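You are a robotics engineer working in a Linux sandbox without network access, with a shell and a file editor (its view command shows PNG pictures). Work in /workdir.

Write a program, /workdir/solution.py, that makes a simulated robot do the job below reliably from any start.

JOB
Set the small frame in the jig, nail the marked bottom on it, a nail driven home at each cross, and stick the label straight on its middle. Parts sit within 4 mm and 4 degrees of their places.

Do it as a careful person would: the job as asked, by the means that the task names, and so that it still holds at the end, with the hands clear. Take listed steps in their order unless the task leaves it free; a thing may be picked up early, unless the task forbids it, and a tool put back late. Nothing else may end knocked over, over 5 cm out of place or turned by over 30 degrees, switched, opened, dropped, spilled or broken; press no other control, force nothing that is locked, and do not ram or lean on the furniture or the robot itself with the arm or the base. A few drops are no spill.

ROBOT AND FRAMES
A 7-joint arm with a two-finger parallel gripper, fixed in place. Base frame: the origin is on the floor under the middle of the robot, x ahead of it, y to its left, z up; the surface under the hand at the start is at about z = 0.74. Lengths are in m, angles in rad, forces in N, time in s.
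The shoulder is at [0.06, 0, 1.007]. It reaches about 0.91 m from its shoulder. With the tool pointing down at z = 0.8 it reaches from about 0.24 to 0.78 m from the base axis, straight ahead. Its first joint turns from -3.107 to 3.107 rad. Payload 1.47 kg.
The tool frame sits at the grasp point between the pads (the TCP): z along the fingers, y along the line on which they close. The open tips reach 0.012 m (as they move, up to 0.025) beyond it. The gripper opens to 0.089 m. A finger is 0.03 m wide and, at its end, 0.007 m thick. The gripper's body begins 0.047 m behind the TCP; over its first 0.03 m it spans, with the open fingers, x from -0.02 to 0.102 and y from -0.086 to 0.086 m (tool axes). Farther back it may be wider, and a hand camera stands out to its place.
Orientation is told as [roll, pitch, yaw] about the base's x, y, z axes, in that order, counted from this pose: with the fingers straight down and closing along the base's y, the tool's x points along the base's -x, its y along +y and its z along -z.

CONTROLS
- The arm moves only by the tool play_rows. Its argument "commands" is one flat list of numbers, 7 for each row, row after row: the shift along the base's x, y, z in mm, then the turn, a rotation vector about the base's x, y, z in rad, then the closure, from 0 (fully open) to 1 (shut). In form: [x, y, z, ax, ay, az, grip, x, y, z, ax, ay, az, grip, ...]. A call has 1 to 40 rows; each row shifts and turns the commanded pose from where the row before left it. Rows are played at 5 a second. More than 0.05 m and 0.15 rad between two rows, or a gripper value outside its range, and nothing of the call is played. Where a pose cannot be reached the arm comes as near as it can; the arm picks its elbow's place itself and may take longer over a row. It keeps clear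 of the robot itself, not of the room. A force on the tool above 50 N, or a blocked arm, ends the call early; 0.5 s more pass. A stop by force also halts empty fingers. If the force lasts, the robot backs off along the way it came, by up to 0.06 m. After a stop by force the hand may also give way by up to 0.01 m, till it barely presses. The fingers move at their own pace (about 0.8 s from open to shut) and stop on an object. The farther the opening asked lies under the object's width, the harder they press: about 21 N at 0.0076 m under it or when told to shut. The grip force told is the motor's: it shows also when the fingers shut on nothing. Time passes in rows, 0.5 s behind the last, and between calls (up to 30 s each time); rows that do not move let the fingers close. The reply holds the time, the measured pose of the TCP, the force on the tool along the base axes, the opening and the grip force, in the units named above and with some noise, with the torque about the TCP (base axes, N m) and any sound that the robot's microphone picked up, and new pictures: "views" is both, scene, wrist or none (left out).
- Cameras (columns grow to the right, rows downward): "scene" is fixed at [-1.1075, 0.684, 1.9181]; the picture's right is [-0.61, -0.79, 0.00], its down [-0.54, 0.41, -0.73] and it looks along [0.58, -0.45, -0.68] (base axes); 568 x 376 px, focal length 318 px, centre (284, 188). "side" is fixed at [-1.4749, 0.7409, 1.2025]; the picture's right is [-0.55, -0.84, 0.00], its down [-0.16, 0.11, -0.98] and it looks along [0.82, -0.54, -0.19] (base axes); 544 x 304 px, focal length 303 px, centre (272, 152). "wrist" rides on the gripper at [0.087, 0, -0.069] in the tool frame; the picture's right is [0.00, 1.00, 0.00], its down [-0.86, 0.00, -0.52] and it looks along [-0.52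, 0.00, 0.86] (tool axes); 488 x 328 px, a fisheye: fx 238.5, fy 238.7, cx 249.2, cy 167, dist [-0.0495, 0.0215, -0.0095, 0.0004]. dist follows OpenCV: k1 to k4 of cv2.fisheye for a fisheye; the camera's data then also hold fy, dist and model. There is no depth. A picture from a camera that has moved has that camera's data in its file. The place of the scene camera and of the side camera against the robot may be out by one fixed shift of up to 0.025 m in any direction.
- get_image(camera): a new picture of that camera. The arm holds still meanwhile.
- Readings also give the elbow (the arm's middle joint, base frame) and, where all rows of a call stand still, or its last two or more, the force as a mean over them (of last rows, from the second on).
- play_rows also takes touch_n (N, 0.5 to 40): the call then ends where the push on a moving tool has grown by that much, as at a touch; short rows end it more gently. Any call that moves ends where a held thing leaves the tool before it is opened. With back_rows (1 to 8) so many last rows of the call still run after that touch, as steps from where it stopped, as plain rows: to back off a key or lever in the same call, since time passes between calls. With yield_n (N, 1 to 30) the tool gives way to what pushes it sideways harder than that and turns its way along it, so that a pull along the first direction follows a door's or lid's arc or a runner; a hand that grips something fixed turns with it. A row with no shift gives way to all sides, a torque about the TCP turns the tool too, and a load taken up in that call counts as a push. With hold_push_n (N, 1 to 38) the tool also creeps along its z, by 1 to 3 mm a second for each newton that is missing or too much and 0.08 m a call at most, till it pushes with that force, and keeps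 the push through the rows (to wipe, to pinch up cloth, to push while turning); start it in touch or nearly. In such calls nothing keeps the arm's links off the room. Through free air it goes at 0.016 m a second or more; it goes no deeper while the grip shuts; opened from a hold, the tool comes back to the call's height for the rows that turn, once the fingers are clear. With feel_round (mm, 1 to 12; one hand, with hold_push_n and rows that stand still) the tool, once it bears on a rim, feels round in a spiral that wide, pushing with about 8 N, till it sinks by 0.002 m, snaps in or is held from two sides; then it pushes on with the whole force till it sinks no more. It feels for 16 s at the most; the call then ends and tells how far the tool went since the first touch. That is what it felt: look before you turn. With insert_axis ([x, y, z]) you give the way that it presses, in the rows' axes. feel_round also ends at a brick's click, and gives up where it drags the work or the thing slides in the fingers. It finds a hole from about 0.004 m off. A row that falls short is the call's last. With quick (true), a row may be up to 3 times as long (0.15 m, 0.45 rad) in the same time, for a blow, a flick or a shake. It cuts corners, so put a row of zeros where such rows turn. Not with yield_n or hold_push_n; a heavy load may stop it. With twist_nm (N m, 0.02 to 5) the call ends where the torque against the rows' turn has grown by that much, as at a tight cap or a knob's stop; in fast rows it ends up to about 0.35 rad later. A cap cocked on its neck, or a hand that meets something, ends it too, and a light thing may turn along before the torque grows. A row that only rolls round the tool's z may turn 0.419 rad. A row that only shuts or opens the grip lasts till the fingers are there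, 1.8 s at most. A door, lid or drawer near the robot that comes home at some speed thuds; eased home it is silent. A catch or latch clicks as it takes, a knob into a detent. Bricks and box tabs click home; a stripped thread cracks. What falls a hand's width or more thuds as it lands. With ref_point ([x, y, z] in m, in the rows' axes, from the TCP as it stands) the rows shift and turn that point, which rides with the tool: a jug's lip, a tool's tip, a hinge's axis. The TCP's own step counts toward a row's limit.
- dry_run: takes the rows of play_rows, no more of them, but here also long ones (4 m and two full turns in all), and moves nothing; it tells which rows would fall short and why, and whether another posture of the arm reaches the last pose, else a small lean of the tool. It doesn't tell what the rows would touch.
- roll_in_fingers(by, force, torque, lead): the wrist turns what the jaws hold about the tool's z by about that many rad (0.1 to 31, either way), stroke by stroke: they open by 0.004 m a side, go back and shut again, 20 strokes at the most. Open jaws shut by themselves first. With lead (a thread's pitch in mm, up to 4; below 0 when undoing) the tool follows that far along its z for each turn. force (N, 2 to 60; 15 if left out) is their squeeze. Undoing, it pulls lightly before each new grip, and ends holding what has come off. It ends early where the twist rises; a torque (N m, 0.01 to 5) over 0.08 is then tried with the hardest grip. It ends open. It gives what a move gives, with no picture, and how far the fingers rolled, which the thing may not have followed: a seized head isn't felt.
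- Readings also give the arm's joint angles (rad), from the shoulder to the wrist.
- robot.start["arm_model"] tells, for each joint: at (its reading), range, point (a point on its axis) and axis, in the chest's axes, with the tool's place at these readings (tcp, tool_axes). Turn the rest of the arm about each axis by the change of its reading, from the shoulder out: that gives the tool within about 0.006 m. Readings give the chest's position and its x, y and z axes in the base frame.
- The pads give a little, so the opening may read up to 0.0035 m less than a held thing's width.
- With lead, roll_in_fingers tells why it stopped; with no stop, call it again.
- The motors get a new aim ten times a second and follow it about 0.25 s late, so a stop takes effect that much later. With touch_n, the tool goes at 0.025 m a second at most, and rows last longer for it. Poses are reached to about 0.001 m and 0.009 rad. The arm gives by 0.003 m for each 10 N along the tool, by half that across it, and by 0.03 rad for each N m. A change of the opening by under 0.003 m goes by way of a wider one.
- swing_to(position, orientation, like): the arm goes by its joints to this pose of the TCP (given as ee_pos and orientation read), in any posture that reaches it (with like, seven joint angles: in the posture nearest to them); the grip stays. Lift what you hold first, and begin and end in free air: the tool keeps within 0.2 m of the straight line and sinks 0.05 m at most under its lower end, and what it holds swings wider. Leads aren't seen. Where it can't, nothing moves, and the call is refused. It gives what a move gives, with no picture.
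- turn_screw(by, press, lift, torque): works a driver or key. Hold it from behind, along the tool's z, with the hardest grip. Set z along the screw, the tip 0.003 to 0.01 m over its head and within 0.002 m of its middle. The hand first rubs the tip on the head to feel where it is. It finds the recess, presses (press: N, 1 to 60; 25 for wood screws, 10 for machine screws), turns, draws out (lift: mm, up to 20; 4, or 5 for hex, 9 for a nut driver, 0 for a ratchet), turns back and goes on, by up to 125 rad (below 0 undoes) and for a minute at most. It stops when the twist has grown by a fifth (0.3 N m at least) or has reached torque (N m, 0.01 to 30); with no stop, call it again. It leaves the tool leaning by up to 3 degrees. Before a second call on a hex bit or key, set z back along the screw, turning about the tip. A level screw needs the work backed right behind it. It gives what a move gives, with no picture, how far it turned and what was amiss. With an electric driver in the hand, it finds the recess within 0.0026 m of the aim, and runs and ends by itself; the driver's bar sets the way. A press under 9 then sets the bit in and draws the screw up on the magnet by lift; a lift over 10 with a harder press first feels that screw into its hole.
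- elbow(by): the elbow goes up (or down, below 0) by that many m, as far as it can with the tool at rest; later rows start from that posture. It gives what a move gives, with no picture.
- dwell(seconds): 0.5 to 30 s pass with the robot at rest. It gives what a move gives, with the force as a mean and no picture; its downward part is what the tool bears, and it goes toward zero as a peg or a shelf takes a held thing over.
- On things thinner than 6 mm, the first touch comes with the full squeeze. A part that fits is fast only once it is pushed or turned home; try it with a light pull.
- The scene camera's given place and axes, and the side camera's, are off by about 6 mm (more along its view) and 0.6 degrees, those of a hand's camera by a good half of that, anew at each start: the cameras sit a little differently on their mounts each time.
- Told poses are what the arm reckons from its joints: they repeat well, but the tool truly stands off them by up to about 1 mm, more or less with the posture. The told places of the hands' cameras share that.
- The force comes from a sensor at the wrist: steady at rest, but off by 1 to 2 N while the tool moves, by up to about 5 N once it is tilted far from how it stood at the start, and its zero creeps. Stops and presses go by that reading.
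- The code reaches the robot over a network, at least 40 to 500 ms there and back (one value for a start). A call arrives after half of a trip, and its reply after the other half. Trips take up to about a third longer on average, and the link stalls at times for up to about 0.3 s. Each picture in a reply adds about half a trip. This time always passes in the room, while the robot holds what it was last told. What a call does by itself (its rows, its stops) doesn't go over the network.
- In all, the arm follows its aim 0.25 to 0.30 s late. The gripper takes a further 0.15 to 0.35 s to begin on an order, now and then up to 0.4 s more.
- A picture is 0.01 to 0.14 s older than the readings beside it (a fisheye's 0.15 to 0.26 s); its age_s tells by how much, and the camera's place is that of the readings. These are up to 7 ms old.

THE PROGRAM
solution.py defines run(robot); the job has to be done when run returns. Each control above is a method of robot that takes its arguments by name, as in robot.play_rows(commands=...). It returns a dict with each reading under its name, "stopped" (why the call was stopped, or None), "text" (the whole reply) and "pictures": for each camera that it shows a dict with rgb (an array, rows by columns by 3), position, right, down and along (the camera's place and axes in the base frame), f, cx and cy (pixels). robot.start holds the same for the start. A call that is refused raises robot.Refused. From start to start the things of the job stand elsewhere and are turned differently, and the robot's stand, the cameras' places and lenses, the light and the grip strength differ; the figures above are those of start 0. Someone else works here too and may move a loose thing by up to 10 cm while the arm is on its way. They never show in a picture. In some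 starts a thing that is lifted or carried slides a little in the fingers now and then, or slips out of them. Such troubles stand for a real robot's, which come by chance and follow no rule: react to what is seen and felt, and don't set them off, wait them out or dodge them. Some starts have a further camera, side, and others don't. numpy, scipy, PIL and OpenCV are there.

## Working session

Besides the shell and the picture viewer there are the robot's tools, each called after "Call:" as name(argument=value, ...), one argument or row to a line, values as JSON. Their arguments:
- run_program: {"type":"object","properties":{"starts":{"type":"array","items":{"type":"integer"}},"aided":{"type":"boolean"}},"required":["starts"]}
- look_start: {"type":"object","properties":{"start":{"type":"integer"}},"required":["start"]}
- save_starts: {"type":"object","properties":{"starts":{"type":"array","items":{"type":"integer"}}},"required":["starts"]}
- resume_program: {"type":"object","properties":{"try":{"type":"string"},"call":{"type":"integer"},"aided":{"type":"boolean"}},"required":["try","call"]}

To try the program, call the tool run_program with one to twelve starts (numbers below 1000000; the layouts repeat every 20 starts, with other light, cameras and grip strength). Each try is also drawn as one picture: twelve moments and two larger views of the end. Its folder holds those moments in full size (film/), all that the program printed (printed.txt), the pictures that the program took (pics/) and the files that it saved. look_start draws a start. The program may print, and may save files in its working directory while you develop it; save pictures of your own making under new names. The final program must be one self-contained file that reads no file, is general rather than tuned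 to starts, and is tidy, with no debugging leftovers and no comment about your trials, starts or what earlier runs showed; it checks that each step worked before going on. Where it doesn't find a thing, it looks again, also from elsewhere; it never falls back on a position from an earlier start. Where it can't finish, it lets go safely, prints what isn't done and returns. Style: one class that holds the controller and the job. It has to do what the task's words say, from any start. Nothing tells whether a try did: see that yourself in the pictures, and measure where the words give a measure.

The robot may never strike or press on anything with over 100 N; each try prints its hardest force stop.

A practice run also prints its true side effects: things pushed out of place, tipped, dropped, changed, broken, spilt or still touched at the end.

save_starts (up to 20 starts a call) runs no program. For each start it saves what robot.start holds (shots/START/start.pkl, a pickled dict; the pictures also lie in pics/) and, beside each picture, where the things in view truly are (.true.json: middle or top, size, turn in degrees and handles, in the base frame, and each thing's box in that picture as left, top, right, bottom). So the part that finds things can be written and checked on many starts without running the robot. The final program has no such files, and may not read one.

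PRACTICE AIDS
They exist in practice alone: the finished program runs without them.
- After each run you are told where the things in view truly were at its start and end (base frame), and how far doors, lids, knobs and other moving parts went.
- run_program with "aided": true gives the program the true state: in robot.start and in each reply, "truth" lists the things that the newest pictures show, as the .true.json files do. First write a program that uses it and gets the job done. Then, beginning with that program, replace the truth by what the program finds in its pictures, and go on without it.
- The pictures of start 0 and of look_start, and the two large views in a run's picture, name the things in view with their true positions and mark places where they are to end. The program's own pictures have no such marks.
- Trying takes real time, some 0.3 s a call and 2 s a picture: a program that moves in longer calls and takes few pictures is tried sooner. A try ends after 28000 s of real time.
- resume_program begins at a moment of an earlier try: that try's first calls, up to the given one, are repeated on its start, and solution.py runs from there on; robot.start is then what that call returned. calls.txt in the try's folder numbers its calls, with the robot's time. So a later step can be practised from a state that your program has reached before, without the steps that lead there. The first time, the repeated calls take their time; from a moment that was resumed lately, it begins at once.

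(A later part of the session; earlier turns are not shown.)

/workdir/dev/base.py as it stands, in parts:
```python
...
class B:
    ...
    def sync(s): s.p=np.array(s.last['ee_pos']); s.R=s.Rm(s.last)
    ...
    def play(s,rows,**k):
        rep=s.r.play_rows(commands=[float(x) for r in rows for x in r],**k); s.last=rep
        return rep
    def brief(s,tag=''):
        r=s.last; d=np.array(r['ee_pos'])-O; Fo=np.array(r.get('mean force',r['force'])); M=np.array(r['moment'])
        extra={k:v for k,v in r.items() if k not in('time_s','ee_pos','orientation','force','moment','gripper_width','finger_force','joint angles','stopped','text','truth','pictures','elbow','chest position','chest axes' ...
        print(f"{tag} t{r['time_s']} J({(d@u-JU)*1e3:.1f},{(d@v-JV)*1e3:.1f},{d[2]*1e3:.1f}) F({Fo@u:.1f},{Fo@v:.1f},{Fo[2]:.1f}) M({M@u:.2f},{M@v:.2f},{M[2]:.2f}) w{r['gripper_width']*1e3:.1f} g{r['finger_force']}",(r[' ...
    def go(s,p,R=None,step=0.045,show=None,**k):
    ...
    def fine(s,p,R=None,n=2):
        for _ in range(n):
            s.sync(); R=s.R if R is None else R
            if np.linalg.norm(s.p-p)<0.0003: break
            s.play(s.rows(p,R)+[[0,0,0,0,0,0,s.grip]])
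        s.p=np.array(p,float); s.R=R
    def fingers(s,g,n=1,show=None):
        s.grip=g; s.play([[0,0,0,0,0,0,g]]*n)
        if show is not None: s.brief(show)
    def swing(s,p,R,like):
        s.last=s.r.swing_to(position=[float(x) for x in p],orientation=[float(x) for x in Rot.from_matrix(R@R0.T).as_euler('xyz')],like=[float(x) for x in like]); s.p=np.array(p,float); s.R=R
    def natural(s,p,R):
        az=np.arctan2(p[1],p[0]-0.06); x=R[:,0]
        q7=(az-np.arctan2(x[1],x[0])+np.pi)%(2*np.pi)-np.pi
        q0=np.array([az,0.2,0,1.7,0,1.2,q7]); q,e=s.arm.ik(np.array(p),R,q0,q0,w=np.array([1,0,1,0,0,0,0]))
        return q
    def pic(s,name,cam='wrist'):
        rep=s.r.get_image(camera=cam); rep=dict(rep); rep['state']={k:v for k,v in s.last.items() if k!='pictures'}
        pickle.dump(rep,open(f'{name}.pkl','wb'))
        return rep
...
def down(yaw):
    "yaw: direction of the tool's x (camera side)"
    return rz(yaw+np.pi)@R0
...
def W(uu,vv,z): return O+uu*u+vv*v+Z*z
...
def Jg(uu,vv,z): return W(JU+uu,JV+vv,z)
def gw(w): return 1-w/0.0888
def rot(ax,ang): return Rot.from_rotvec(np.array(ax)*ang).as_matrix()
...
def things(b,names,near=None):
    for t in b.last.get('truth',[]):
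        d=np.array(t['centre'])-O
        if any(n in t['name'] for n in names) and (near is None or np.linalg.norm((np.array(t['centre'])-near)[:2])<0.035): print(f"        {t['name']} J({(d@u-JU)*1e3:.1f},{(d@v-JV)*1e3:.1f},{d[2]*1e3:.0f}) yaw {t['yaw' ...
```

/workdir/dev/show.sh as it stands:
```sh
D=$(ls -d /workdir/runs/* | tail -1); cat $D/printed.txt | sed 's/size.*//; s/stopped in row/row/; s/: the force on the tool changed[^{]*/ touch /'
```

```bash
cd /workdir; bash dev/show.sh | sed 's/wire nail/n/; s/yaw [-0-9.]* //' | awk '{ if ($1=="n"||$1=="nail") printf " | %s", $0; else printf "\n%s", $0 }' | sed 's/  */ /g; s/ M([^)]*)//' | head -80
```

```text
--- 0.5 0.002
shut t104.0 J(192.5,-4.3,804.9) F(-0.6,0.0,0.0) w3.6 g18.2 
up t106.3 J(193.1,-5.2,864.7) F(0.2,0.1,0.3) w3.6 g18.1 
STOP touch t112.0 J(-91.8,57.1,847.9) F(-0.1,-0.1,0.8) w3.6 g17.7 row 6 touch 
push t113.7 J(-91.9,56.5,847.8) F(-0.6,0.7,3.2) w3.6 g17.4 
push t115.2 J(-92.9,56.1,847.2) F(-1.1,0.5,5.7) w3.6 g18.1 
push t116.9 J(-93.6,55.6,846.8) F(-1.9,-0.2,8.3) w3.6 g18.2 
push t118.4 J(-96.3,53.8,844.8) F(-3.9,-1.3,9.4) w3.6 g18.2 
push t120.0 J(-96.2,52.2,841.1) F(-4.1,-2.0,8.7) w3.2 g17.5 
push t121.6 J(-94.7,51.4,838.2) F(-2.9,-3.0,7.9) w3.6 g17.9 
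open t124.4 J(-94.2,51.3,838.6) F(-0.0,0.2,0.3) w12.0 g0.1 | n J(-62.6,44.0,805) tilt 88 z [0.803, 0.808]
--- 0.5 0.003
shut t133.7 J(234.7,-4.4,804.4) F(-1.5,0.0,0.4) w3.6 g18.1 
up t136.5 J(235.4,-5.0,864.4) F(0.0,0.0,0.1) w3.6 g17.8 
STOP touch t141.5 J(-9.9,57.2,847.4) F(-0.3,-0.0,0.3) w3.6 g18.7 row 5 touch 
push t143.2 J(-10.2,56.8,847.2) F(-0.6,0.7,2.8) w3.6 g17.9 
push t144.7 J(-11.4,56.6,846.8) F(-1.4,0.1,5.3) w3.6 g18.4 
push t146.3 J(-13.1,55.6,846.1) F(-2.9,-0.2,7.2) w3.6 g17.8 
push t147.9 J(-14.0,55.1,844.4) F(-4.2,-1.1,9.0) w3.6 g17.9 
push t149.5 J(-14.5,54.1,840.7) F(-3.8,-1.1,7.3) w3.6 g17.9 
push t151.1 J(-14.8,52.5,839.3) F(-4.5,-1.3,8.6) w3.6 g17.6 
open t154.1 J(-14.3,52.5,839.9) F(-0.1,0.1,0.1) w12.0 g0.1 | n J(1.0,49.7,805) tilt 88 z [0.802, 0.808]
--- 0.7 0.002
shut t162.5 J(273.4,-3.3,806.1) F(-0.1,-0.1,2.1) w0.0 g17.1 row 3: the held thing left the tool; the commanded pose is 
up t164.9 J(273.2,-3.8,865.4) F(-0.1,-0.3,0.0) w0.0 g17.0 
--- 0.7 0.003
shut t172.4 J(189.1,-43.1,805.2) F(-0.0,-0.1,3.0) w0.0 g15.2 
STOP None t173.8 J(190.5,-44.1,812.6) F(-0.1,-0.3,0.1) w0.0 g17.6 row 2: the held thing left the tool; the commanded pose is 
up t174.9 J(190.0,-46.0,861.7) F(-0.2,-0.2,-0.3) w0.0 g16.5 
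--- 0.35 0.003
shut t182.3 J(237.8,-44.6,805.4) F(-1.0,-0.1,-0.2) w3.6 g18.4 
up t184.5 J(238.0,-45.2,865.0) F(0.3,0.0,-0.4) w3.6 g18.1 | nail J(248.5,-45.1,834) tilt 18 z [0.821, 0.847] | n J(3.8,-52.1,821) tilt 18 z [0.808, 0.834]
STOP touch t189.8 J(-6.8,-52.3,847.3) F(-0.1,-0.2,0.8) w3.6 g18.7 row 7 touch 
push t191.5 J(-7.3,-52.4,847.0) F(-0.7,0.2,2.9) w3.6 g18.6 | n J(3.1,-52.8,816) tilt 19 z [0.803, 0.829]
push t193.1 J(-8.5,-52.9,846.3) F(-1.9,0.4,5.0) w3.6 g18.5 | n J(2.4,-52.1,816) tilt 23 z [0.803, 0.829]
push t194.7 J(-10.4,-53.5,844.9) F(-2.9,-0.2,7.4) w3.6 g17.7 | n J(1.7,-52.8,815) tilt 28 z [0.803, 0.828]
push t196.3 J(-10.5,-54.6,844.1) F(-4.0,-0.9,9.0) w3.6 g18.1 | n J(1.0,-53.5,815) tilt 30 z [0.803, 0.827]
push t197.9 J(-12.2,-54.7,842.7) F(-4.9,-1.4,10.8) w3.6 g18.3 | n J(1.0,-53.5,814) tilt 36 z [0.802, 0.826]
push t199.5 J(-12.6,-56.0,841.2) F(-5.5,-1.4,12.4) w4.0 g18.0 | n J(0.3,-54.3,814) tilt 40 z [0.802, 0.825]
push t201.1 J(-13.4,-57.2,839.8) F(-5.8,-2.3,13.5) w4.4 g18.1 | n J(0.3,-54.3,813) tilt 45 z [0.802, 0.824]
open t204.3 J(-11.8,-57.6,841.3) F(0.1,-0.1,0.4) w12.0 g0.1 
STOP None t205.3 J(-6.3,-58.5,870.3) F(0.1,-0.1,0.2) w12.0 g0.0 
--- 0.9 0.002
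shut t214.4 J(262.7,-43.0,799.9) F(-12.1,0.6,8.4) w0.0 g17.4 
up t216.8 J(275.3,-47.3,856.2) F(0.1,-0.1,0.4) w0.0 g16.9 
```

```bash
cd /workdir; cat > dev/sh2.sh <<'EOF'
bash /workdir/dev/show.sh | sed 's/wire nail/n/; s/yaw [-0-9.]* //' | awk '{ if ($1=="n"||$1=="nail") printf " | %s", $0; else printf "\n%s", $0 }' | sed 's/  */ /g; s/ M([^)]*)//'
EOF
cat dev/base.py > solution.py; cat >> solution.py <<'EOF'
def run(robot):
    b=B(robot)
    R=down(a+np.pi/2); p=W(0.5,-0.085,0.9)
    b.swing(p,R,b.natural(p,R))
    k=0
    for (i,j,th,L) in [(0,1,0.6,0.002),(1,1,0.6,0.003),(0,-1,0.5,0.0045),(1,-1,0.4,0.006)]:
        off=-R[:,2]*(0.0232-L)
        N=W(0.5448+0.042*i,-0.0853+0.02*j,0.7866)+off; k+=1
        b.grip=gw(0.012)
        b.go(N+Z*0.06,R); b.go(N-R[:,2]*0.01,R); b.fine(N,R); print('---',th,L)
        b.fingers(1,3,'shut')
        b.go(b.p+Z*0.015,step=0.01); b.go(N+Z*0.06)
        if b.last['gripper_width']<0.001: continue
        C=Jg(0.0003+0.082*i,0.0023+0.0545*j,0.8296)+off
        b.go(C+Z*0.02); b.go(C+Z*0.004,views='wrist'); things(b,['nail'],C)
        b.go(C-Z*0.003,step=0.001,touch_n=1.5,show='touch'); z0=b.last['ee_pos'][2]
        b.play([[*(-v*0.4)[:2],-1.3,0,0,0,1]]*4+[[0,0,0,0,0,0,1]]*2); b.brief('load'); things(b,['nail'],C)
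        Rc=R
        for n in range(6):
            head=Rc[:,2]*(0.0232-L); Rn=rot(v,th/6)@Rc; d=(head-Rn[:,2]*(0.0232-L)-Z*0.0003)*1000; Rc=Rn
            b.play([[*(d/2),*(v*th/12),1]]*2+[[0,0,0,0,0,0,1]]*2); b.brief('tilt'); things(b,['nail'],C)
        z0=b.last['ee_pos'][2]
        for n in range(8):
            b.play([[*(-v*0.25)[:2],-1,0,0,0,1]]*2+[[0,0,0,0,0,0,1]]*2); b.brief('push'); things(b,['nail'],C)
            if b.last['ee_pos'][2]<z0-0.006: break
        b.pic(f'n{k}')
        b.sync(); b.fingers(gw(0.012),2,'open');  b.sync(); b.go(b.p+Z*0.04);  things(b,['nail'],C)
    b.pic('end')
EOF
```

```text
(no output)
```

Call:
resume_program(
  try="006_start0",
  call=55,
  aided=true,
)

```text
start 0: the program ran to its end; ended at 246 s after 99 calls; force stops 0; side effects: none; picture: runs/017_start0/film.png
truly, at the start (base frame, m): small frame middle [0.034, 0.636, 0.763], turned -62.0 degrees; marked bottom middle [0.154, 0.748, 0.788], turned -45.0 degrees; paper label middle [0.655, 0.373, 0.816], turned -27.0 degrees; peen hammer middle [0.436, 0.17, 0.788], turned -45.0 degrees; label feeder middle [0.679, 0.42, 0.777], turned -27.0 degrees
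truly, at the end (base frame, m): small frame middle [0.325, 0.494, 0.775], turned -45.0 degrees; marked bottom middle [0.324, 0.496, 0.801], turned -45.0 degrees; wire nail middle [0.435, 0.318, 0.774], turned -45.0 degrees; wire nail middle [0.464, 0.346, 0.774], turned -45.0 degrees; wire nail middle [0.357, 0.536, 0.805], turned 16.0 degrees; wire nail middle [0.413, 0.479, 0.805], turned 30.0 degrees; peen hammer middle [0.436, 0.17, 0.788], turned -45.0 degrees; label feeder middle [0.679, 0.42, 0.777], turned -27.0 degrees; leaflet middle [0.48, 0.782, 0.873], turned -48.0 degrees
re nail J(-0.4,-52.1,815) yaw -45.0 tilt 33 z [0.803, 0.827]
push t202.1 J(12.6,-52.8,837.8) F(3.4,-0.4,8.7) M(0.01,0.08,0.01) w3.2 g18.0  
        wire nail J(-1.1,-52.8,815) yaw -45.0 tilt 34 z [0.803, 0.827]
push t203.7 J(11.0,-53.9,836.1) F(2.5,-0.9,10.2) M(-0.01,0.12,0.03) w3.2 g18.2  
        wire nail J(-1.8,-53.5,815) yaw -43.0 tilt 34 z [0.803, 0.827]
open t205.8 J(11.0,-53.3,836.1) F(-0.3,-0.3,0.4) M(0.04,-0.04,0.00) w12.0 g0.0  
--- 0.4 0.006
shut t216.0 J(287.1,-45.6,803.3) F(-0.2,-0.2,-0.2) M(0.07,-0.03,0.01) w3.2 g17.7  
        wire nail J(82.3,-51.4,821) yaw -45.0 tilt 3 z [0.808, 0.835]
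STOP touch t223.2 J(82.4,-52.3,846.5) F(0.1,-0.3,0.3) M(0.07,0.03,0.00) w3.2 g17.7 stopped in row 7: the force on the tool changed by as much as was aske 
load t225.2 J(81.7,-52.1,846.1) F(-0.2,-0.7,7.7) M(0.03,-0.01,0.01) w3.2 g18.1  
        wire nail J(82.3,-51.4,817) yaw -45.0 tilt 3 z [0.804, 0.83]
tilt t226.8 J(84.2,-51.6,845.9) F(0.2,-0.7,7.9) M(0.02,-0.02,0.00) w3.2 g18.3  
        wire nail J(83.0,-50.7,817) yaw -45.0 tilt 1 z [0.804, 0.83]
tilt t228.4 J(86.0,-52.1,845.4) F(1.6,-0.5,8.0) M(0.02,-0.08,0.00) w3.6 g18.4  
        wire nail J(83.0,-50.7,817) yaw -45.0 tilt 3 z [0.804, 0.83]
tilt t230.0 J(87.9,-51.6,845.1) F(2.5,-0.7,8.2) M(0.05,-0.06,-0.01) w3.6 g18.5  
        wire nail J(83.0,-50.7,817) yaw -45.0 tilt 6 z [0.803, 0.83]
tilt t231.6 J(90.3,-51.6,844.4) F(3.8,-0.7,7.8) M(0.03,-0.11,-0.01) w3.6 g18.0  
        wire nail J(84.5,-50.7,817) yaw -45.0 tilt 9 z [0.803, 0.83]
tilt t233.2 J(91.2,-51.2,843.8) F(3.6,-0.4,7.6) M(0.04,-0.06,0.00) w3.6 g18.2  
        wire nail J(83.0,-50.7,816) yaw -45.0 tilt 14 z [0.803, 0.83]
tilt t234.8 J(92.4,-51.6,842.8) F(3.9,-0.5,7.7) M(0.05,-0.08,-0.01) w3.2 g18.5  
        wire nail J(83.0,-50.7,816) yaw -45.0 tilt 18 z [0.803, 0.829]
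push t236.3 J(92.6,-51.9,841.1) F(3.9,-0.5,9.0) M(0.08,-0.02,-0.02) w3.2 g18.3  
        wire nail J(83.0,-50.7,816) yaw -45.0 tilt 20 z [0.803, 0.829]
push t237.9 J(92.2,-52.3,839.4) F(3.6,-0.5,9.1) M(0.02,0.01,0.00) w3.2 g18.2  
        wire nail J(83.0,-50.7,816) yaw -45.0 tilt 22 z [0.803, 0.829]
push t239.6 J(92.2,-53.4,837.4) F(3.6,-0.9,9.1) M(0.01,0.01,-0.01) w3.2 g17.5  
        wire nail J(83.0,-52.1,816) yaw -44.0 tilt 24 z [0.803, 0.829]
push t241.1 J(91.3,-54.7,834.7) F(2.3,-1.6,9.7) M(0.05,0.04,-0.01) w3.2 g18.0  
        wire nail J(83.0,-52.1,815) yaw -43.0 tilt 26 z [0.803, 0.828]
open t244.1 J(91.3,-55.0,835.0) F(-0.1,0.0,0.1) M(-0.01,0.01,0.01) w12.0 g0.0
```

```bash
cd /workdir; bash dev/sh2.sh
```

```text
--- 0.6 0.002
shut t101.9 J(245.3,-5.1,807.6) F(-0.0,0.1,-0.1) w3.6 g17.8 | n J(0.3,56.1,821) tilt 2 z [0.808, 0.835]
STOP touch t109.7 J(0.2,56.6,850.5) F(-0.1,0.5,0.7) w3.6 g18.5 row 7 touch 
load t111.7 J(-0.4,56.5,849.9) F(-0.2,0.2,6.2) w3.6 g18.0 | n J(-0.4,56.8,817) tilt 3 z [0.804, 0.83]
tilt t113.3 J(2.2,57.0,849.5) F(0.1,0.4,5.7) w3.6 g17.9 | n J(0.3,57.5,817) tilt 1 z [0.804, 0.83]
tilt t114.9 J(5.4,56.9,849.2) F(0.6,0.1,6.1) w3.6 g17.8 | n J(1.0,56.8,817) tilt 4 z [0.804, 0.83]
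tilt t116.5 J(7.3,57.3,848.3) F(1.1,0.4,6.3) w3.6 g17.7 | n J(0.3,57.5,817) tilt 3 z [0.804, 0.83]
tilt t118.1 J(10.6,57.6,847.1) F(1.7,0.0,5.9) w3.6 g18.6 | n J(1.7,57.5,817) tilt 7 z [0.804, 0.83]
tilt t119.7 J(12.7,57.5,846.0) F(2.5,0.2,6.5) w3.6 g18.2 | n J(0.3,57.5,817) tilt 12 z [0.803, 0.83]
tilt t121.2 J(15.0,57.3,843.9) F(2.7,0.1,5.8) w3.6 g17.9 | n J(-0.4,56.8,816) tilt 21 z [0.803, 0.829]
push t122.8 J(12.8,55.2,838.6) F(2.2,0.3,4.3) w3.6 g18.2 | n J(-6.1,55.4,814) tilt 42 z [0.803, 0.825]
push t124.4 J(13.2,55.1,838.1) F(2.0,0.4,4.5) w3.6 g17.8 | n J(-6.1,55.4,814) tilt 43 z [0.803, 0.824]
push t126.0 J(14.0,55.1,837.1) F(2.5,0.9,5.8) w3.6 g18.3 | n J(-5.3,54.6,813) tilt 47 z [0.803, 0.823]
open t128.4 J(13.7,55.0,836.4) F(-0.1,0.1,0.7) w12.0 g0.2 
--- 0.6 0.003
shut t138.7 J(287.3,-5.1,806.5) F(-0.2,0.0,0.0) w3.6 g17.9 | n J(81.6,56.8,821) tilt 3 z [0.808, 0.835]
STOP touch t146.5 J(81.8,56.4,849.4) F(-0.0,0.1,0.4) w3.6 g17.9 row 7 touch 
load t148.4 J(81.5,56.5,849.1) F(-0.4,0.4,6.2) w3.6 g18.5 | n J(81.6,56.8,817) tilt 3 z [0.804, 0.83]
tilt t150.0 J(84.4,56.7,849.0) F(-0.1,-0.0,6.4) w3.6 g18.2 | n J(81.6,56.8,817) tilt 2 z [0.804, 0.83]
tilt t151.6 J(87.4,56.7,848.5) F(0.8,0.1,6.5) w3.6 g18.4 | n J(83.0,56.8,817) tilt 3 z [0.804, 0.83]
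tilt t153.2 J(89.6,56.8,847.7) F(1.1,-0.8,7.0) w3.6 g17.3 | n J(83.0,56.8,817) tilt 4 z [0.804, 0.83]
tilt t154.8 J(93.2,56.7,846.9) F(1.8,-0.0,6.4) w3.6 g17.8 | n J(83.8,57.5,817) tilt 9 z [0.803, 0.83]
tilt t156.4 J(95.3,56.9,845.5) F(3.1,0.4,6.8) w3.6 g17.6 | n J(83.0,56.8,817) tilt 12 z [0.803, 0.83]
tilt t158.0 J(93.3,54.9,839.9) F(1.2,0.2,2.7) w3.6 g17.9 | n J(74.6,55.4,814) tilt 37 z [0.803, 0.826]
push t159.6 J(93.9,54.6,839.0) F(1.2,0.5,3.2) w3.6 g17.9 | n J(75.3,54.6,814) tilt 41 z [0.803, 0.825]
push t161.2 J(94.9,54.7,837.8) F(1.7,0.2,4.1) w3.6 g17.9 | n J(76.0,55.4,813) tilt 44 z [0.803, 0.824]
push t162.7 J(96.0,54.7,836.8) F(2.7,-0.4,5.9) w3.6 g18.2 | n J(76.0,55.4,813) tilt 47 z [0.803, 0.823]
push t164.3 J(96.2,54.4,835.7) F(3.4,0.4,7.2) w3.6 g18.0 | n J(76.0,55.4,812) tilt 50 z [0.802, 0.822]
push t165.9 J(97.3,54.0,834.1) F(4.3,-0.2,8.7) w4.0 g18.3 | n J(76.7,54.6,811) tilt 55 z [0.802, 0.82]
push t167.5 J(96.8,53.7,831.3) F(3.9,0.4,7.6) w4.4 g18.4 | n J(75.3,54.6,810) tilt 63 z [0.802, 0.817]
open t170.2 J(96.4,53.4,832.6) F(-0.4,-0.0,0.7) w12.0 g0.0 
--- 0.5 0.0045
shut t178.4 J(245.7,-44.8,805.2) F(-0.3,-0.0,-0.2) w3.2 g17.8 | n J(0.3,-52.8,821) tilt 3 z [0.808, 0.835]
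STOP touch t185.8 J(0.3,-52.1,848.1) F(-0.1,0.1,0.2) w3.2 g17.9 row 7 touch 
load t187.8 J(0.2,-51.9,847.8) F(-0.2,0.1,7.4) w3.2 g18.1 | n J(-0.4,-52.1,817) tilt 3 z [0.804, 0.83]
tilt t189.4 J(2.4,-51.4,847.2) F(0.1,-0.4,7.6) w3.6 g18.0 | n J(0.3,-51.4,817) tilt 1 z [0.804, 0.83]
tilt t191.0 J(4.8,-50.9,846.9) F(1.1,-0.4,8.1) w3.6 g18.3 | n J(0.3,-51.4,817) tilt 4 z [0.804, 0.83]
tilt t192.6 J(7.2,-51.6,846.5) F(2.3,0.0,8.0) w3.6 g17.9 | n J(1.0,-52.1,817) tilt 7 z [0.803, 0.83]
tilt t194.2 J(9.4,-51.3,845.8) F(3.6,-0.7,8.6) w3.6 g18.4 | n J(1.7,-51.4,817) tilt 9 z [0.803, 0.83]
tilt t195.8 J(11.4,-51.4,844.7) F(4.1,-0.4,8.3) w3.6 g18.1 | n J(1.0,-52.1,816) tilt 15 z [0.803, 0.83]
tilt t197.4 J(12.5,-51.1,842.7) F(3.5,-0.1,7.1) w3.6 g18.3 | n J(-1.1,-51.4,816) tilt 24 z [0.803, 0.828]
push t199.0 J(13.3,-51.4,841.3) F(4.1,-0.5,8.9) w3.2 g17.8 | n J(-0.4,-52.1,815) tilt 27 z [0.803, 0.828]
push t200.6 J(13.7,-52.3,839.4) F(4.2,-0.2,7.9) w3.2 g17.3 | n J(-0.4,-52.1,815) tilt 33 z [0.803, 0.827]
push t202.1 J(12.6,-52.8,837.8) F(3.4,-0.4,8.7) w3.2 g18.0 | n J(-1.1,-52.8,815) tilt 34 z [0.803, 0.827]
push t203.7 J(11.0,-53.9,836.1) F(2.5,-0.9,10.2) w3.2 g18.2 | n J(-1.8,-53.5,815) tilt 34 z [0.803, 0.827]
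open t205.8 J(11.0,-53.3,836.1) F(-0.3,-0.3,0.4) w12.0 g0.0 
--- 0.4 0.006
shut t216.0 J(287.1,-45.6,803.3) F(-0.2,-0.2,-0.2) w3.2 g17.7 | n J(82.3,-51.4,821) tilt 3 z [0.808, 0.835]
STOP touch t223.2 J(82.4,-52.3,846.5) F(0.1,-0.3,0.3) w3.2 g17.7 row 7 touch 
load t225.2 J(81.7,-52.1,846.1) F(-0.2,-0.7,7.7) w3.2 g18.1 | n J(82.3,-51.4,817) tilt 3 z [0.804, 0.83]
tilt t226.8 J(84.2,-51.6,845.9) F(0.2,-0.7,7.9) w3.2 g18.3 | n J(83.0,-50.7,817) tilt 1 z [0.804, 0.83]
tilt t228.4 J(86.0,-52.1,845.4) F(1.6,-0.5,8.0) w3.6 g18.4 | n J(83.0,-50.7,817) tilt 3 z [0.804, 0.83]
tilt t230.0 J(87.9,-51.6,845.1) F(2.5,-0.7,8.2) w3.6 g18.5 | n J(83.0,-50.7,817) tilt 6 z [0.803, 0.83]
tilt t231.6 J(90.3,-51.6,844.4) F(3.8,-0.7,7.8) w3.6 g18.0 | n J(84.5,-50.7,817) tilt 9 z [0.803, 0.83]
tilt t233.2 J(91.2,-51.2,843.8) F(3.6,-0.4,7.6) w3.6 g18.2 | n J(83.0,-50.7,816) tilt 14 z [0.803, 0.83]
tilt t234.8 J(92.4,-51.6,842.8) F(3.9,-0.5,7.7) w3.2 g18.5 | n J(83.0,-50.7,816) tilt 18 z [0.803, 0.829]
push t236.3 J(92.6,-51.9,841.1) F(3.9,-0.5,9.0) w3.2 g18.3 | n J(83.0,-50.7,816) tilt 20 z [0.803, 0.829]
push t237.9 J(92.2,-52.3,839.4) F(3.6,-0.5,9.1) w3.2 g18.2 | n J(83.0,-50.7,816) tilt 22 z [0.803, 0.829]
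push t239.6 J(92.2,-53.4,837.4) F(3.6,-0.9,9.1) w3.2 g17.5 | n J(83.0,-52.1,816) tilt 24 z [0.803, 0.829]
push t241.1 J(91.3,-54.7,834.7) F(2.3,-1.6,9.7) w3.2 g18.0 | n J(83.0,-52.1,815) tilt 26 z [0.803, 0.828]
open t244.1 J(91.3,-55.0,835.0) F(-0.1,0.0,0.1) w12.0 g0.0 
```

```bash
cd /workdir; cat dev/base.py > solution.py; cat >> solution.py <<'EOF'
def run(robot):
    b=B(robot)
    R=down(a+np.pi/2); p=W(0.5,-0.085,0.9)
    b.swing(p,R,b.natural(p,R))
    k=0
    for (i,j,th,dth,L) in [(0,1,0.3,0.025,0.002),(1,1,0.3,0.025,0.003),(0,-1,0.2,0.02,0.0045),(1,-1,0.4,0.04,0.0013)]:
        off=-R[:,2]*(0.0232-L)
        N=W(0.5448+0.042*i,-0.0853+0.02*j,0.7866)+off; k+=1
        b.grip=gw(0.012)
        b.go(N+Z*0.06,R); b.go(N-R[:,2]*0.01,R); b.fine(N,R); print('---',th,L)
        b.fingers(1,3,'shut')
        b.go(b.p+Z*0.015,step=0.01); b.go(N+Z*0.06)
        if b.last['gripper_width']<0.001: continue
        C=Jg(0.0003+0.082*i,0.0023+0.0545*j,0.8296)+off
        b.go(C+Z*0.02); b.go(C+Z*0.004,views='wrist'); things(b,['nail'],C)
        b.go(C-Z*0.003,step=0.001,touch_n=1.5,show='touch'); z0=b.last['ee_pos'][2]
        b.play([[*(-v*0.4)[:2],-1.4,0,0,0,1]]*4+[[0,0,0,0,0,0,1]]*2); b.brief('load'); things(b,['nail'],C)
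        Rc=R
        for n,(t,dz) in enumerate([(th/2,0.0003)]*2+[(dth,0.0015)]*10):
            head=Rc[:,2]*(0.0232-L); Rn=rot(v,t)@Rc; d=(head-Rn[:,2]*(0.0232-L)-Z*dz-v*dz*0.28-u*t*0.004)*1000; Rc=Rn
            b.play([[*(d/2),*(v*t/2),1]]*2+[[0,0,0,0,0,0,1]]*2); b.brief('tilt'); things(b,['nail'],C)
            if b.last['ee_pos'][2]<z0-0.011: break
        b.pic(f'n{k}')
        b.sync(); b.fingers(gw(0.012),2,'open');  b.sync(); b.go(b.p+Z*0.04);  things(b,['nail'],C)
    b.pic('end')
EOF
```

```text
(no output)
```

Call:
resume_program(
  try="006_start0",
  call=55,
  aided=true,
)

```text
start 0: the program ran to its end; ended at 228 s after 89 calls; force stops 0; side effects: none; picture: runs/018_start0/film.png
truly, at the start (base frame, m): small frame middle [0.034, 0.636, 0.763], turned -62.0 degrees; marked bottom middle [0.154, 0.748, 0.788], turned -45.0 degrees; paper label middle [0.655, 0.373, 0.816], turned -27.0 degrees; peen hammer middle [0.436, 0.17, 0.788], turned -45.0 degrees; label feeder middle [0.679, 0.42, 0.777], turned -27.0 degrees
truly, at the end (base frame, m): small frame middle [0.324, 0.494, 0.775], turned -45.0 degrees; marked bottom middle [0.324, 0.495, 0.801], turned -45.0 degrees; wire nail middle [0.435, 0.318, 0.774], turned -45.0 degrees; wire nail middle [0.295, 0.46, 0.805], turned -94.0 degrees; wire nail middle [0.464, 0.346, 0.774], turned -45.0 degrees; wire nail middle [0.354, 0.528, 0.805], turned -22.0 degrees; wire nail middle [0.401, 0.478, 0.805], turned -36.0 degrees; peen hammer middle [0.436, 0.17, 0.788], turned -45.0 degrees; label feeder middle [0.679, 0.42, 0.777], turned -27.0 degrees; leaflet middle [0.48, 0.782, 0.873], turned -48.0 degrees
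829]
tilt t186.0 J(5.2,-51.5,845.5) F(2.9,0.1,11.2) M(0.03,-0.08,0.00) w3.6 g18.1  
        wire nail J(0.3,-51.4,815) yaw -45.0 tilt 4 z [0.802, 0.829]
tilt t187.7 J(7.0,-50.6,842.7) F(4.0,1.2,9.3) M(0.03,-0.13,0.00) w3.2 g17.8  
        wire nail J(1.0,-50.7,816) yaw -45.0 tilt 12 z [0.803, 0.83]
tilt t189.2 J(7.5,-50.8,840.9) F(4.3,1.2,9.4) M(0.09,-0.09,-0.02) w3.2 g18.2  
        wire nail J(1.0,-50.7,816) yaw -46.0 tilt 14 z [0.803, 0.83]
tilt t190.8 J(7.2,-51.7,838.8) F(4.2,0.8,9.1) M(0.06,-0.11,-0.01) w3.2 g17.5  
        wire nail J(1.0,-50.7,816) yaw -47.0 tilt 16 z [0.803, 0.83]
tilt t192.4 J(7.5,-53.0,837.0) F(4.3,0.7,8.9) M(0.06,-0.08,-0.02) w3.2 g17.8  
        wire nail J(0.3,-51.4,816) yaw -48.0 tilt 17 z [0.803, 0.829]
tilt t194.0 J(7.8,-53.3,835.9) F(3.8,0.5,8.7) M(0.03,-0.04,0.00) w3.2 g18.4  
        wire nail J(1.0,-52.1,816) yaw -47.0 tilt 19 z [0.803, 0.829]
open t196.7 J(7.5,-53.0,836.1) F(-0.2,-0.2,-0.0) M(0.03,-0.01,-0.01) w12.0 g0.2  
        wire nail J(3.8,-43.6,805) yaw -94.0 tilt 88 z [0.802, 0.808]
--- 0.4 0.0013
shut t205.3 J(287.5,-45.6,809.1) F(-0.1,-0.2,-0.1) M(0.07,-0.04,0.00) w3.6 g18.9  
        wire nail J(81.6,-50.7,821) yaw -45.0 tilt 3 z [0.808, 0.834]
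STOP touch t212.8 J(82.2,-52.6,851.9) F(-0.3,-0.1,0.4) M(0.02,-0.02,0.00) w3.6 g18.7 stopped in row 7: the force on the tool changed by as much as was aske 
load t214.8 J(82.0,-52.2,851.6) F(-0.3,-0.3,7.3) M(0.04,-0.02,0.00) w3.6 g18.0  
        wire nail J(82.3,-51.4,817) yaw -45.0 tilt 2 z [0.804, 0.83]
tilt t216.3 J(85.7,-51.9,850.0) F(-0.1,-0.3,6.9) M(0.04,0.03,0.00) w3.6 g17.9  
        wire nail J(81.6,-50.7,817) yaw -45.0 tilt 2 z [0.804, 0.83]
tilt t217.9 J(90.0,-52.0,848.3) F(0.7,-0.1,6.8) M(0.07,0.01,-0.03) w3.6 g18.0  
        wire nail J(81.6,-50.7,817) yaw -45.0 tilt 2 z [0.804, 0.83]
tilt t219.5 J(91.2,-52.1,847.9) F(1.0,-0.3,9.6) M(0.05,0.05,-0.01) w3.6 g18.2  
        wire nail J(82.3,-51.4,817) yaw -46.0 tilt 3 z [0.804, 0.83]
tilt t221.1 J(93.6,-52.9,845.1) F(3.5,-0.5,8.2) M(0.06,0.00,-0.02) w3.6 g18.2  
        wire nail J(81.6,-52.1,816) yaw -45.0 tilt 17 z [0.803, 0.829]
tilt t222.7 J(95.4,-52.9,843.6) F(4.6,-0.7,8.8) M(0.01,-0.04,0.00) w3.6 g17.7  
        wire nail J(81.6,-52.1,816) yaw -44.0 tilt 21 z [0.803, 0.829]
tilt t224.3 J(94.1,-54.1,838.6) F(3.3,-0.9,6.2) M(0.06,0.07,-0.02) w3.2 g18.4  
        wire nail J(78.8,-52.1,814) yaw -43.0 tilt 36 z [0.803, 0.826]
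open t226.7 J(94.0,-54.2,838.7) F(0.0,-0.2,0.1) M(0.06,0.01,-0.03) w12.0 g0.1
```

```bash
cd /workdir; bash dev/sh2.sh
```

```text
--- 0.3 0.002
shut t101.9 J(245.3,-5.1,807.6) F(-0.0,0.1,-0.1) w3.6 g17.8 | n J(0.3,56.1,821) tilt 2 z [0.808, 0.835]
STOP touch t109.7 J(0.2,56.6,850.5) F(-0.1,0.5,0.7) w3.6 g18.5 row 7 touch 
load t111.7 J(-0.7,56.6,849.9) F(-0.2,0.2,6.3) w3.6 g18.0 | n J(-0.4,56.8,817) tilt 3 z [0.804, 0.83]
tilt t113.3 J(3.6,57.3,849.2) F(0.5,-0.3,6.1) w3.6 g17.8 | n J(0.3,57.5,817) tilt 1 z [0.804, 0.83]
tilt t114.9 J(6.2,57.1,848.5) F(1.0,0.3,6.2) w3.6 g18.0 | n J(0.3,57.5,817) tilt 1 z [0.804, 0.83]
tilt t116.5 J(6.5,57.3,848.1) F(1.5,-0.5,8.8) w3.6 g17.6 | n J(0.3,57.5,817) tilt 1 z [0.804, 0.83]
tilt t118.1 J(7.7,57.3,847.8) F(1.5,-0.1,9.9) w3.6 g18.1 | n J(0.3,57.5,817) tilt 3 z [0.804, 0.83]
tilt t119.7 J(8.7,56.6,843.8) F(2.5,0.1,7.7) w3.6 g18.0 | n J(-1.1,56.1,816) tilt 17 z [0.803, 0.829]
tilt t121.2 J(9.6,56.1,842.8) F(3.1,0.1,8.9) w3.2 g17.6 | n J(-1.1,56.1,816) tilt 20 z [0.803, 0.829]
tilt t122.8 J(10.8,55.7,840.9) F(3.7,-0.0,9.2) w3.2 g18.2 | n J(-1.1,56.1,816) tilt 24 z [0.803, 0.828]
tilt t124.4 J(11.5,55.5,838.6) F(4.1,-0.4,9.1) w3.2 g18.0 | n J(0.3,56.1,815) tilt 27 z [0.803, 0.828]
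open t126.8 J(11.5,55.4,838.8) F(-0.1,0.2,0.3) w12.0 g0.0 | n J(-2.5,46.2,805) tilt 88 z [0.802, 0.808]
--- 0.3 0.003
shut t135.6 J(287.7,-5.6,807.5) F(-0.2,-0.0,-0.0) w3.6 g18.5 | n J(81.6,56.8,821) tilt 2 z [0.808, 0.834]
STOP touch t144.7 J(82.4,56.6,850.3) F(0.0,0.0,0.2) w3.6 g18.1 row 6 touch 
load t146.6 J(82.0,56.0,849.8) F(-0.2,-0.1,6.5) w3.6 g17.9 | n J(81.6,56.8,817) tilt 3 z [0.804, 0.83]
tilt t148.2 J(85.5,55.8,849.0) F(0.3,0.1,6.5) w3.6 g18.0 | n J(82.3,57.5,817) tilt 3 z [0.804, 0.83]
tilt t149.8 J(88.4,56.1,848.0) F(1.0,-0.5,7.1) w3.6 g17.9 | n J(81.6,56.8,817) tilt 3 z [0.804, 0.83]
tilt t151.4 J(89.3,55.8,848.0) F(1.4,0.0,8.4) w3.6 g17.6 | n J(83.0,56.8,817) tilt 4 z [0.804, 0.83]
tilt t153.0 J(89.6,56.3,846.6) F(1.5,-0.4,9.7) w3.6 g18.3 | n J(81.6,56.8,816) tilt 4 z [0.802, 0.829]
tilt t154.6 J(92.2,55.7,845.5) F(3.6,-1.0,10.1) w3.6 g18.1 | n J(83.0,56.8,816) tilt 11 z [0.803, 0.83]
tilt t156.2 J(93.0,54.7,842.6) F(3.9,-1.0,9.0) w3.2 g17.8 | n J(83.0,55.4,816) tilt 19 z [0.803, 0.829]
tilt t157.8 J(93.4,54.7,841.2) F(4.2,-0.9,9.0) w3.2 g18.0 | n J(83.0,55.4,816) tilt 21 z [0.803, 0.829]
tilt t159.4 J(93.6,54.3,838.8) F(4.1,-1.1,8.7) w3.2 g17.9 | n J(83.0,55.4,816) tilt 25 z [0.803, 0.828]
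open t161.6 J(93.6,54.1,838.9) F(-0.3,0.1,0.0) w12.0 g0.0 | n J(66.8,44.7,805) tilt 88 z [0.802, 0.808]
--- 0.2 0.0045
shut t169.8 J(245.0,-45.5,805.0) F(-0.3,-0.0,-0.2) w3.2 g18.2 | n J(0.3,-51.4,822) tilt 2 z [0.808, 0.835]
STOP touch t177.7 J(0.5,-52.3,847.6) F(-0.4,0.1,0.4) w3.2 g17.8 row 8 touch 
load t179.7 J(-0.5,-51.8,847.3) F(-0.6,0.6,7.0) w3.6 g17.9 | n J(-0.4,-50.7,817) tilt 4 z [0.804, 0.83]
tilt t181.3 J(2.6,-51.1,847.1) F(1.1,0.5,7.7) w3.6 g18.3 | n J(1.0,-50.7,817) tilt 4 z [0.804, 0.83]
tilt t182.9 J(5.3,-51.1,846.6) F(2.2,-0.3,8.1) w3.6 g18.0 | n J(1.0,-50.7,817) tilt 4 z [0.804, 0.83]
tilt t184.5 J(4.8,-51.5,845.8) F(2.1,0.5,10.0) w3.6 g18.2 | n J(0.3,-51.4,816) tilt 4 z [0.802, 0.829]
tilt t186.0 J(5.2,-51.5,845.5) F(2.9,0.1,11.2) w3.6 g18.1 | n J(0.3,-51.4,815) tilt 4 z [0.802, 0.829]
tilt t187.7 J(7.0,-50.6,842.7) F(4.0,1.2,9.3) w3.2 g17.8 | n J(1.0,-50.7,816) tilt 12 z [0.803, 0.83]
tilt t189.2 J(7.5,-50.8,840.9) F(4.3,1.2,9.4) w3.2 g18.2 | n J(1.0,-50.7,816) tilt 14 z [0.803, 0.83]
tilt t190.8 J(7.2,-51.7,838.8) F(4.2,0.8,9.1) w3.2 g17.5 | n J(1.0,-50.7,816) tilt 16 z [0.803, 0.83]
tilt t192.4 J(7.5,-53.0,837.0) F(4.3,0.7,8.9) w3.2 g17.8 | n J(0.3,-51.4,816) tilt 17 z [0.803, 0.829]
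tilt t194.0 J(7.8,-53.3,835.9) F(3.8,0.5,8.7) w3.2 g18.4 | n J(1.0,-52.1,816) tilt 19 z [0.803, 0.829]
open t196.7 J(7.5,-53.0,836.1) F(-0.2,-0.2,-0.0) w12.0 g0.2 | n J(3.8,-43.6,805) tilt 88 z [0.802, 0.808]
--- 0.4 0.0013
shut t205.3 J(287.5,-45.6,809.1) F(-0.1,-0.2,-0.1) w3.6 g18.9 | n J(81.6,-50.7,821) tilt 3 z [0.808, 0.834]
STOP touch t212.8 J(82.2,-52.6,851.9) F(-0.3,-0.1,0.4) w3.6 g18.7 row 7 touch 
load t214.8 J(82.0,-52.2,851.6) F(-0.3,-0.3,7.3) w3.6 g18.0 | n J(82.3,-51.4,817) tilt 2 z [0.804, 0.83]
tilt t216.3 J(85.7,-51.9,850.0) F(-0.1,-0.3,6.9) w3.6 g17.9 | n J(81.6,-50.7,817) tilt 2 z [0.804, 0.83]
tilt t217.9 J(90.0,-52.0,848.3) F(0.7,-0.1,6.8) w3.6 g18.0 | n J(81.6,-50.7,817) tilt 2 z [0.804, 0.83]
tilt t219.5 J(91.2,-52.1,847.9) F(1.0,-0.3,9.6) w3.6 g18.2 | n J(82.3,-51.4,817) tilt 3 z [0.804, 0.83]
tilt t221.1 J(93.6,-52.9,845.1) F(3.5,-0.5,8.2) w3.6 g18.2 | n J(81.6,-52.1,816) tilt 17 z [0.803, 0.829]
tilt t222.7 J(95.4,-52.9,843.6) F(4.6,-0.7,8.8) w3.6 g17.7 | n J(81.6,-52.1,816) tilt 21 z [0.803, 0.829]
tilt t224.3 J(94.1,-54.1,838.6) F(3.3,-0.9,6.2) w3.2 g18.4 | n J(78.8,-52.1,814) tilt 36 z [0.803, 0.826]
open t226.7 J(94.0,-54.2,838.7) F(0.0,-0.2,0.1) w12.0 g0.1 
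```

```bash
cd /workdir; cat dev/base.py > solution.py; cat >> solution.py <<'EOF'
def nz(b,C):
    for t in b.last.get('truth',[]):
        if 'nail' in t['name'] and np.linalg.norm((np.array(t['centre'])-C)[:2])<0.035: return t['foot_top_z'][0]
    return 1
def run(robot):
    b=B(robot)
    R=down(a+np.pi/2); p=W(0.5,-0.085,0.9)
    b.swing(p,R,b.natural(p,R))
    k=0
    for (i,j,th,stop,L) in [(0,1,0.2,1,0.0045),(1,1,0.2,0,0.0045),(0,-1,0.15,0,0.007),(1,-1,0.12,0,0.010),(-1,-1,0.28,0,0.003)]:
        off=-R[:,2]*(0.0232-L)
        N=W(0.5448+0.042*i,-0.0853+0.02*j,0.7866)+off; k+=1
        b.grip=gw(0.012)
        b.go(N+Z*0.06,R); b.go(N-R[:,2]*0.01,R); b.fine(N,R); print('---',th,L)
        b.fingers(1,3,'shut')
        b.go(b.p+Z*0.015,step=0.01); b.go(N+Z*0.06)
        if b.last['gripper_width']<0.001: continue
        C=Jg(0.0003+0.082*i,0.0023+0.0545*j,0.8296)+off
        b.go(C+Z*0.02); b.go(C+Z*0.004,views='wrist'); things(b,['nail'],C)
        b.go(C-Z*0.003,step=0.001,touch_n=1.5,show='touch'); z0=b.last['ee_pos'][2]
        b.play([[*(-v*0.4)[:2],-1.4,0,0,0,1]]*4+[[0,0,0,0,0,0,1]]*2); b.brief('load'); things(b,['nail'],C)
        Rc=R
        def step(t,dz,tag):
            nonlocal Rc
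            head=Rc[:,2]*(0.0232-L); Rn=rot(v,t)@Rc; d=(head-Rn[:,2]*(0.0232-L)-Z*dz-v*dz*0.28-u*t*0.004)*1000; Rc=Rn
            b.play([[*(d/2),*(v*t/2),1]]*2+[[0,0,0,0,0,0,1]]*2); b.brief(tag); things(b,['nail'],C)
        step(th,0.0003,'tilt')
        for n in range(10):
            step(0,0.001,'push')
            if stop and nz(b,C)<0.8025: break
            if b.last['ee_pos'][2]<z0-0.005: break
        step(-th,-0.002,'untilt'); step(0,-0.004,'unload')
        b.sync(); b.fingers(gw(0.012),2,'open');  b.sync(); b.go(b.p+Z*0.04);  things(b,['nail'],C)
    b.pic('end')
EOF
```

```text
(no output)
```

Call:
resume_program(
  try="006_start0",
  call=55,
  aided=true,
)

```text
start 0: the program ran to its end; ended at 270 s after 112 calls; force stops 0; side effects: none; picture: runs/019_start0/film.png
truly, at the start (base frame, m): small frame middle [0.034, 0.636, 0.763], turned -62.0 degrees; marked bottom middle [0.154, 0.748, 0.788], turned -45.0 degrees; paper label middle [0.655, 0.373, 0.816], turned -27.0 degrees; peen hammer middle [0.436, 0.17, 0.788], turned -45.0 degrees; label feeder middle [0.679, 0.42, 0.777], turned -27.0 degrees
truly, at the end (base frame, m): small frame middle [0.324, 0.494, 0.775], turned -45.0 degrees; marked bottom middle [0.324, 0.496, 0.801], turned -45.0 degrees; wire nail middle [0.464, 0.346, 0.774], turned -45.0 degrees; wire nail middle [0.357, 0.523, 0.805], turned -31.0 degrees; wire nail middle [0.413, 0.464, 0.805], turned -28.0 degrees; peen hammer middle [0.436, 0.17, 0.788], turned -45.0 degrees; leaflet middle [0.48, 0.782, 0.873], turned -48.0 degrees
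.1,817) yaw -46.0 tilt 6 z [0.803, 0.83]
push t229.8 J(85.3,-51.8,838.4) F(2.0,-0.7,9.8) M(0.00,-0.04,0.01) w3.2 g17.5  
        wire nail J(83.0,-52.1,817) yaw -46.0 tilt 6 z [0.803, 0.83]
push t231.4 J(85.1,-52.5,837.4) F(2.0,-0.6,9.5) M(0.02,-0.04,0.00) w3.2 g17.6  
        wire nail J(83.0,-52.1,817) yaw -46.0 tilt 7 z [0.803, 0.83]
untilt t233.0 J(81.8,-53.3,837.1) F(0.1,-0.4,6.2) M(0.01,0.04,0.01) w3.2 g18.1  
        wire nail J(81.6,-53.5,817) yaw -46.0 tilt 7 z [0.804, 0.83]
unload t234.6 J(81.8,-53.1,837.2) F(0.1,-0.6,2.5) M(0.03,0.00,0.01) w3.2 g17.8  
        wire nail J(80.9,-52.8,817) yaw -46.0 tilt 6 z [0.804, 0.83]
open t236.4 J(81.8,-53.3,836.9) F(-0.0,-0.2,0.4) M(0.06,-0.01,0.00) w12.0 g0.0  
--- 0.28 0.003
shut t244.1 J(203.8,-44.9,806.8) F(0.0,0.0,-0.0) M(0.02,0.05,0.00) w3.6 g18.1  
        wire nail J(-81.7,-52.8,822) yaw -45.0 tilt 2 z [0.809, 0.836]
STOP touch t252.5 J(-81.8,-51.5,847.2) F(-0.1,0.1,0.5) M(0.00,0.00,0.00) w3.2 g17.8 stopped in row 8: the force on the tool changed by as much as was aske 
load t254.5 J(-82.7,-51.8,846.8) F(-0.1,-0.2,6.7) M(0.02,-0.04,0.00) w3.2 g18.5  
        wire nail J(-82.4,-52.1,817) yaw -45.0 tilt 3 z [0.804, 0.83]
tilt t256.1 J(-75.3,-51.6,845.1) F(2.9,-0.5,7.4) M(0.01,-0.08,-0.01) w3.6 g18.1  
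        wire nail J(-81.7,-51.4,817) yaw -45.0 tilt 8 z [0.803, 0.83]
push t257.7 J(-75.1,-51.6,845.0) F(3.2,-0.9,8.5) M(0.00,-0.08,-0.01) w3.6 g17.8  
        wire nail J(-81.7,-51.4,817) yaw -45.0 tilt 8 z [0.803, 0.83]
push t259.3 J(-75.1,-51.4,844.9) F(3.6,-1.5,10.0) M(-0.01,-0.07,0.00) w3.6 g17.5  
        wire nail J(-81.7,-51.4,817) yaw -45.0 tilt 9 z [0.803, 0.83]
push t260.9 J(-75.0,-51.8,843.7) F(3.4,-0.5,9.5) M(0.00,-0.06,0.00) w3.2 g17.7  
        wire nail J(-81.7,-51.4,817) yaw -45.0 tilt 12 z [0.803, 0.83]
push t262.4 J(-75.3,-51.8,842.4) F(4.0,-0.4,9.7) M(0.07,-0.08,-0.02) w3.2 g17.8  
        wire nail J(-82.4,-52.1,816) yaw -46.0 tilt 12 z [0.803, 0.83]
push t264.0 J(-75.1,-52.3,841.4) F(3.5,-0.5,9.5) M(0.01,-0.04,0.00) w3.2 g18.6  
        wire nail J(-81.7,-52.8,816) yaw -46.0 tilt 14 z [0.803, 0.83]
untilt t265.6 J(-83.5,-54.1,841.4) F(-0.6,-1.2,4.8) M(-0.01,0.01,0.00) w3.2 g17.9  
        wire nail J(-84.5,-52.8,817) yaw -46.0 tilt 9 z [0.803, 0.83]
unload t267.2 J(-81.4,-53.8,842.6) F(0.0,-0.2,-0.1) M(0.03,0.00,-0.01) w3.2 g17.6  
        wire nail J(-81.7,-52.8,818) yaw -46.0 tilt 9 z [0.805, 0.831]
open t268.8 J(-81.4,-53.8,842.7) F(0.0,-0.2,-0.1) M(0.05,-0.02,-0.01) w12.0 g0.1
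```

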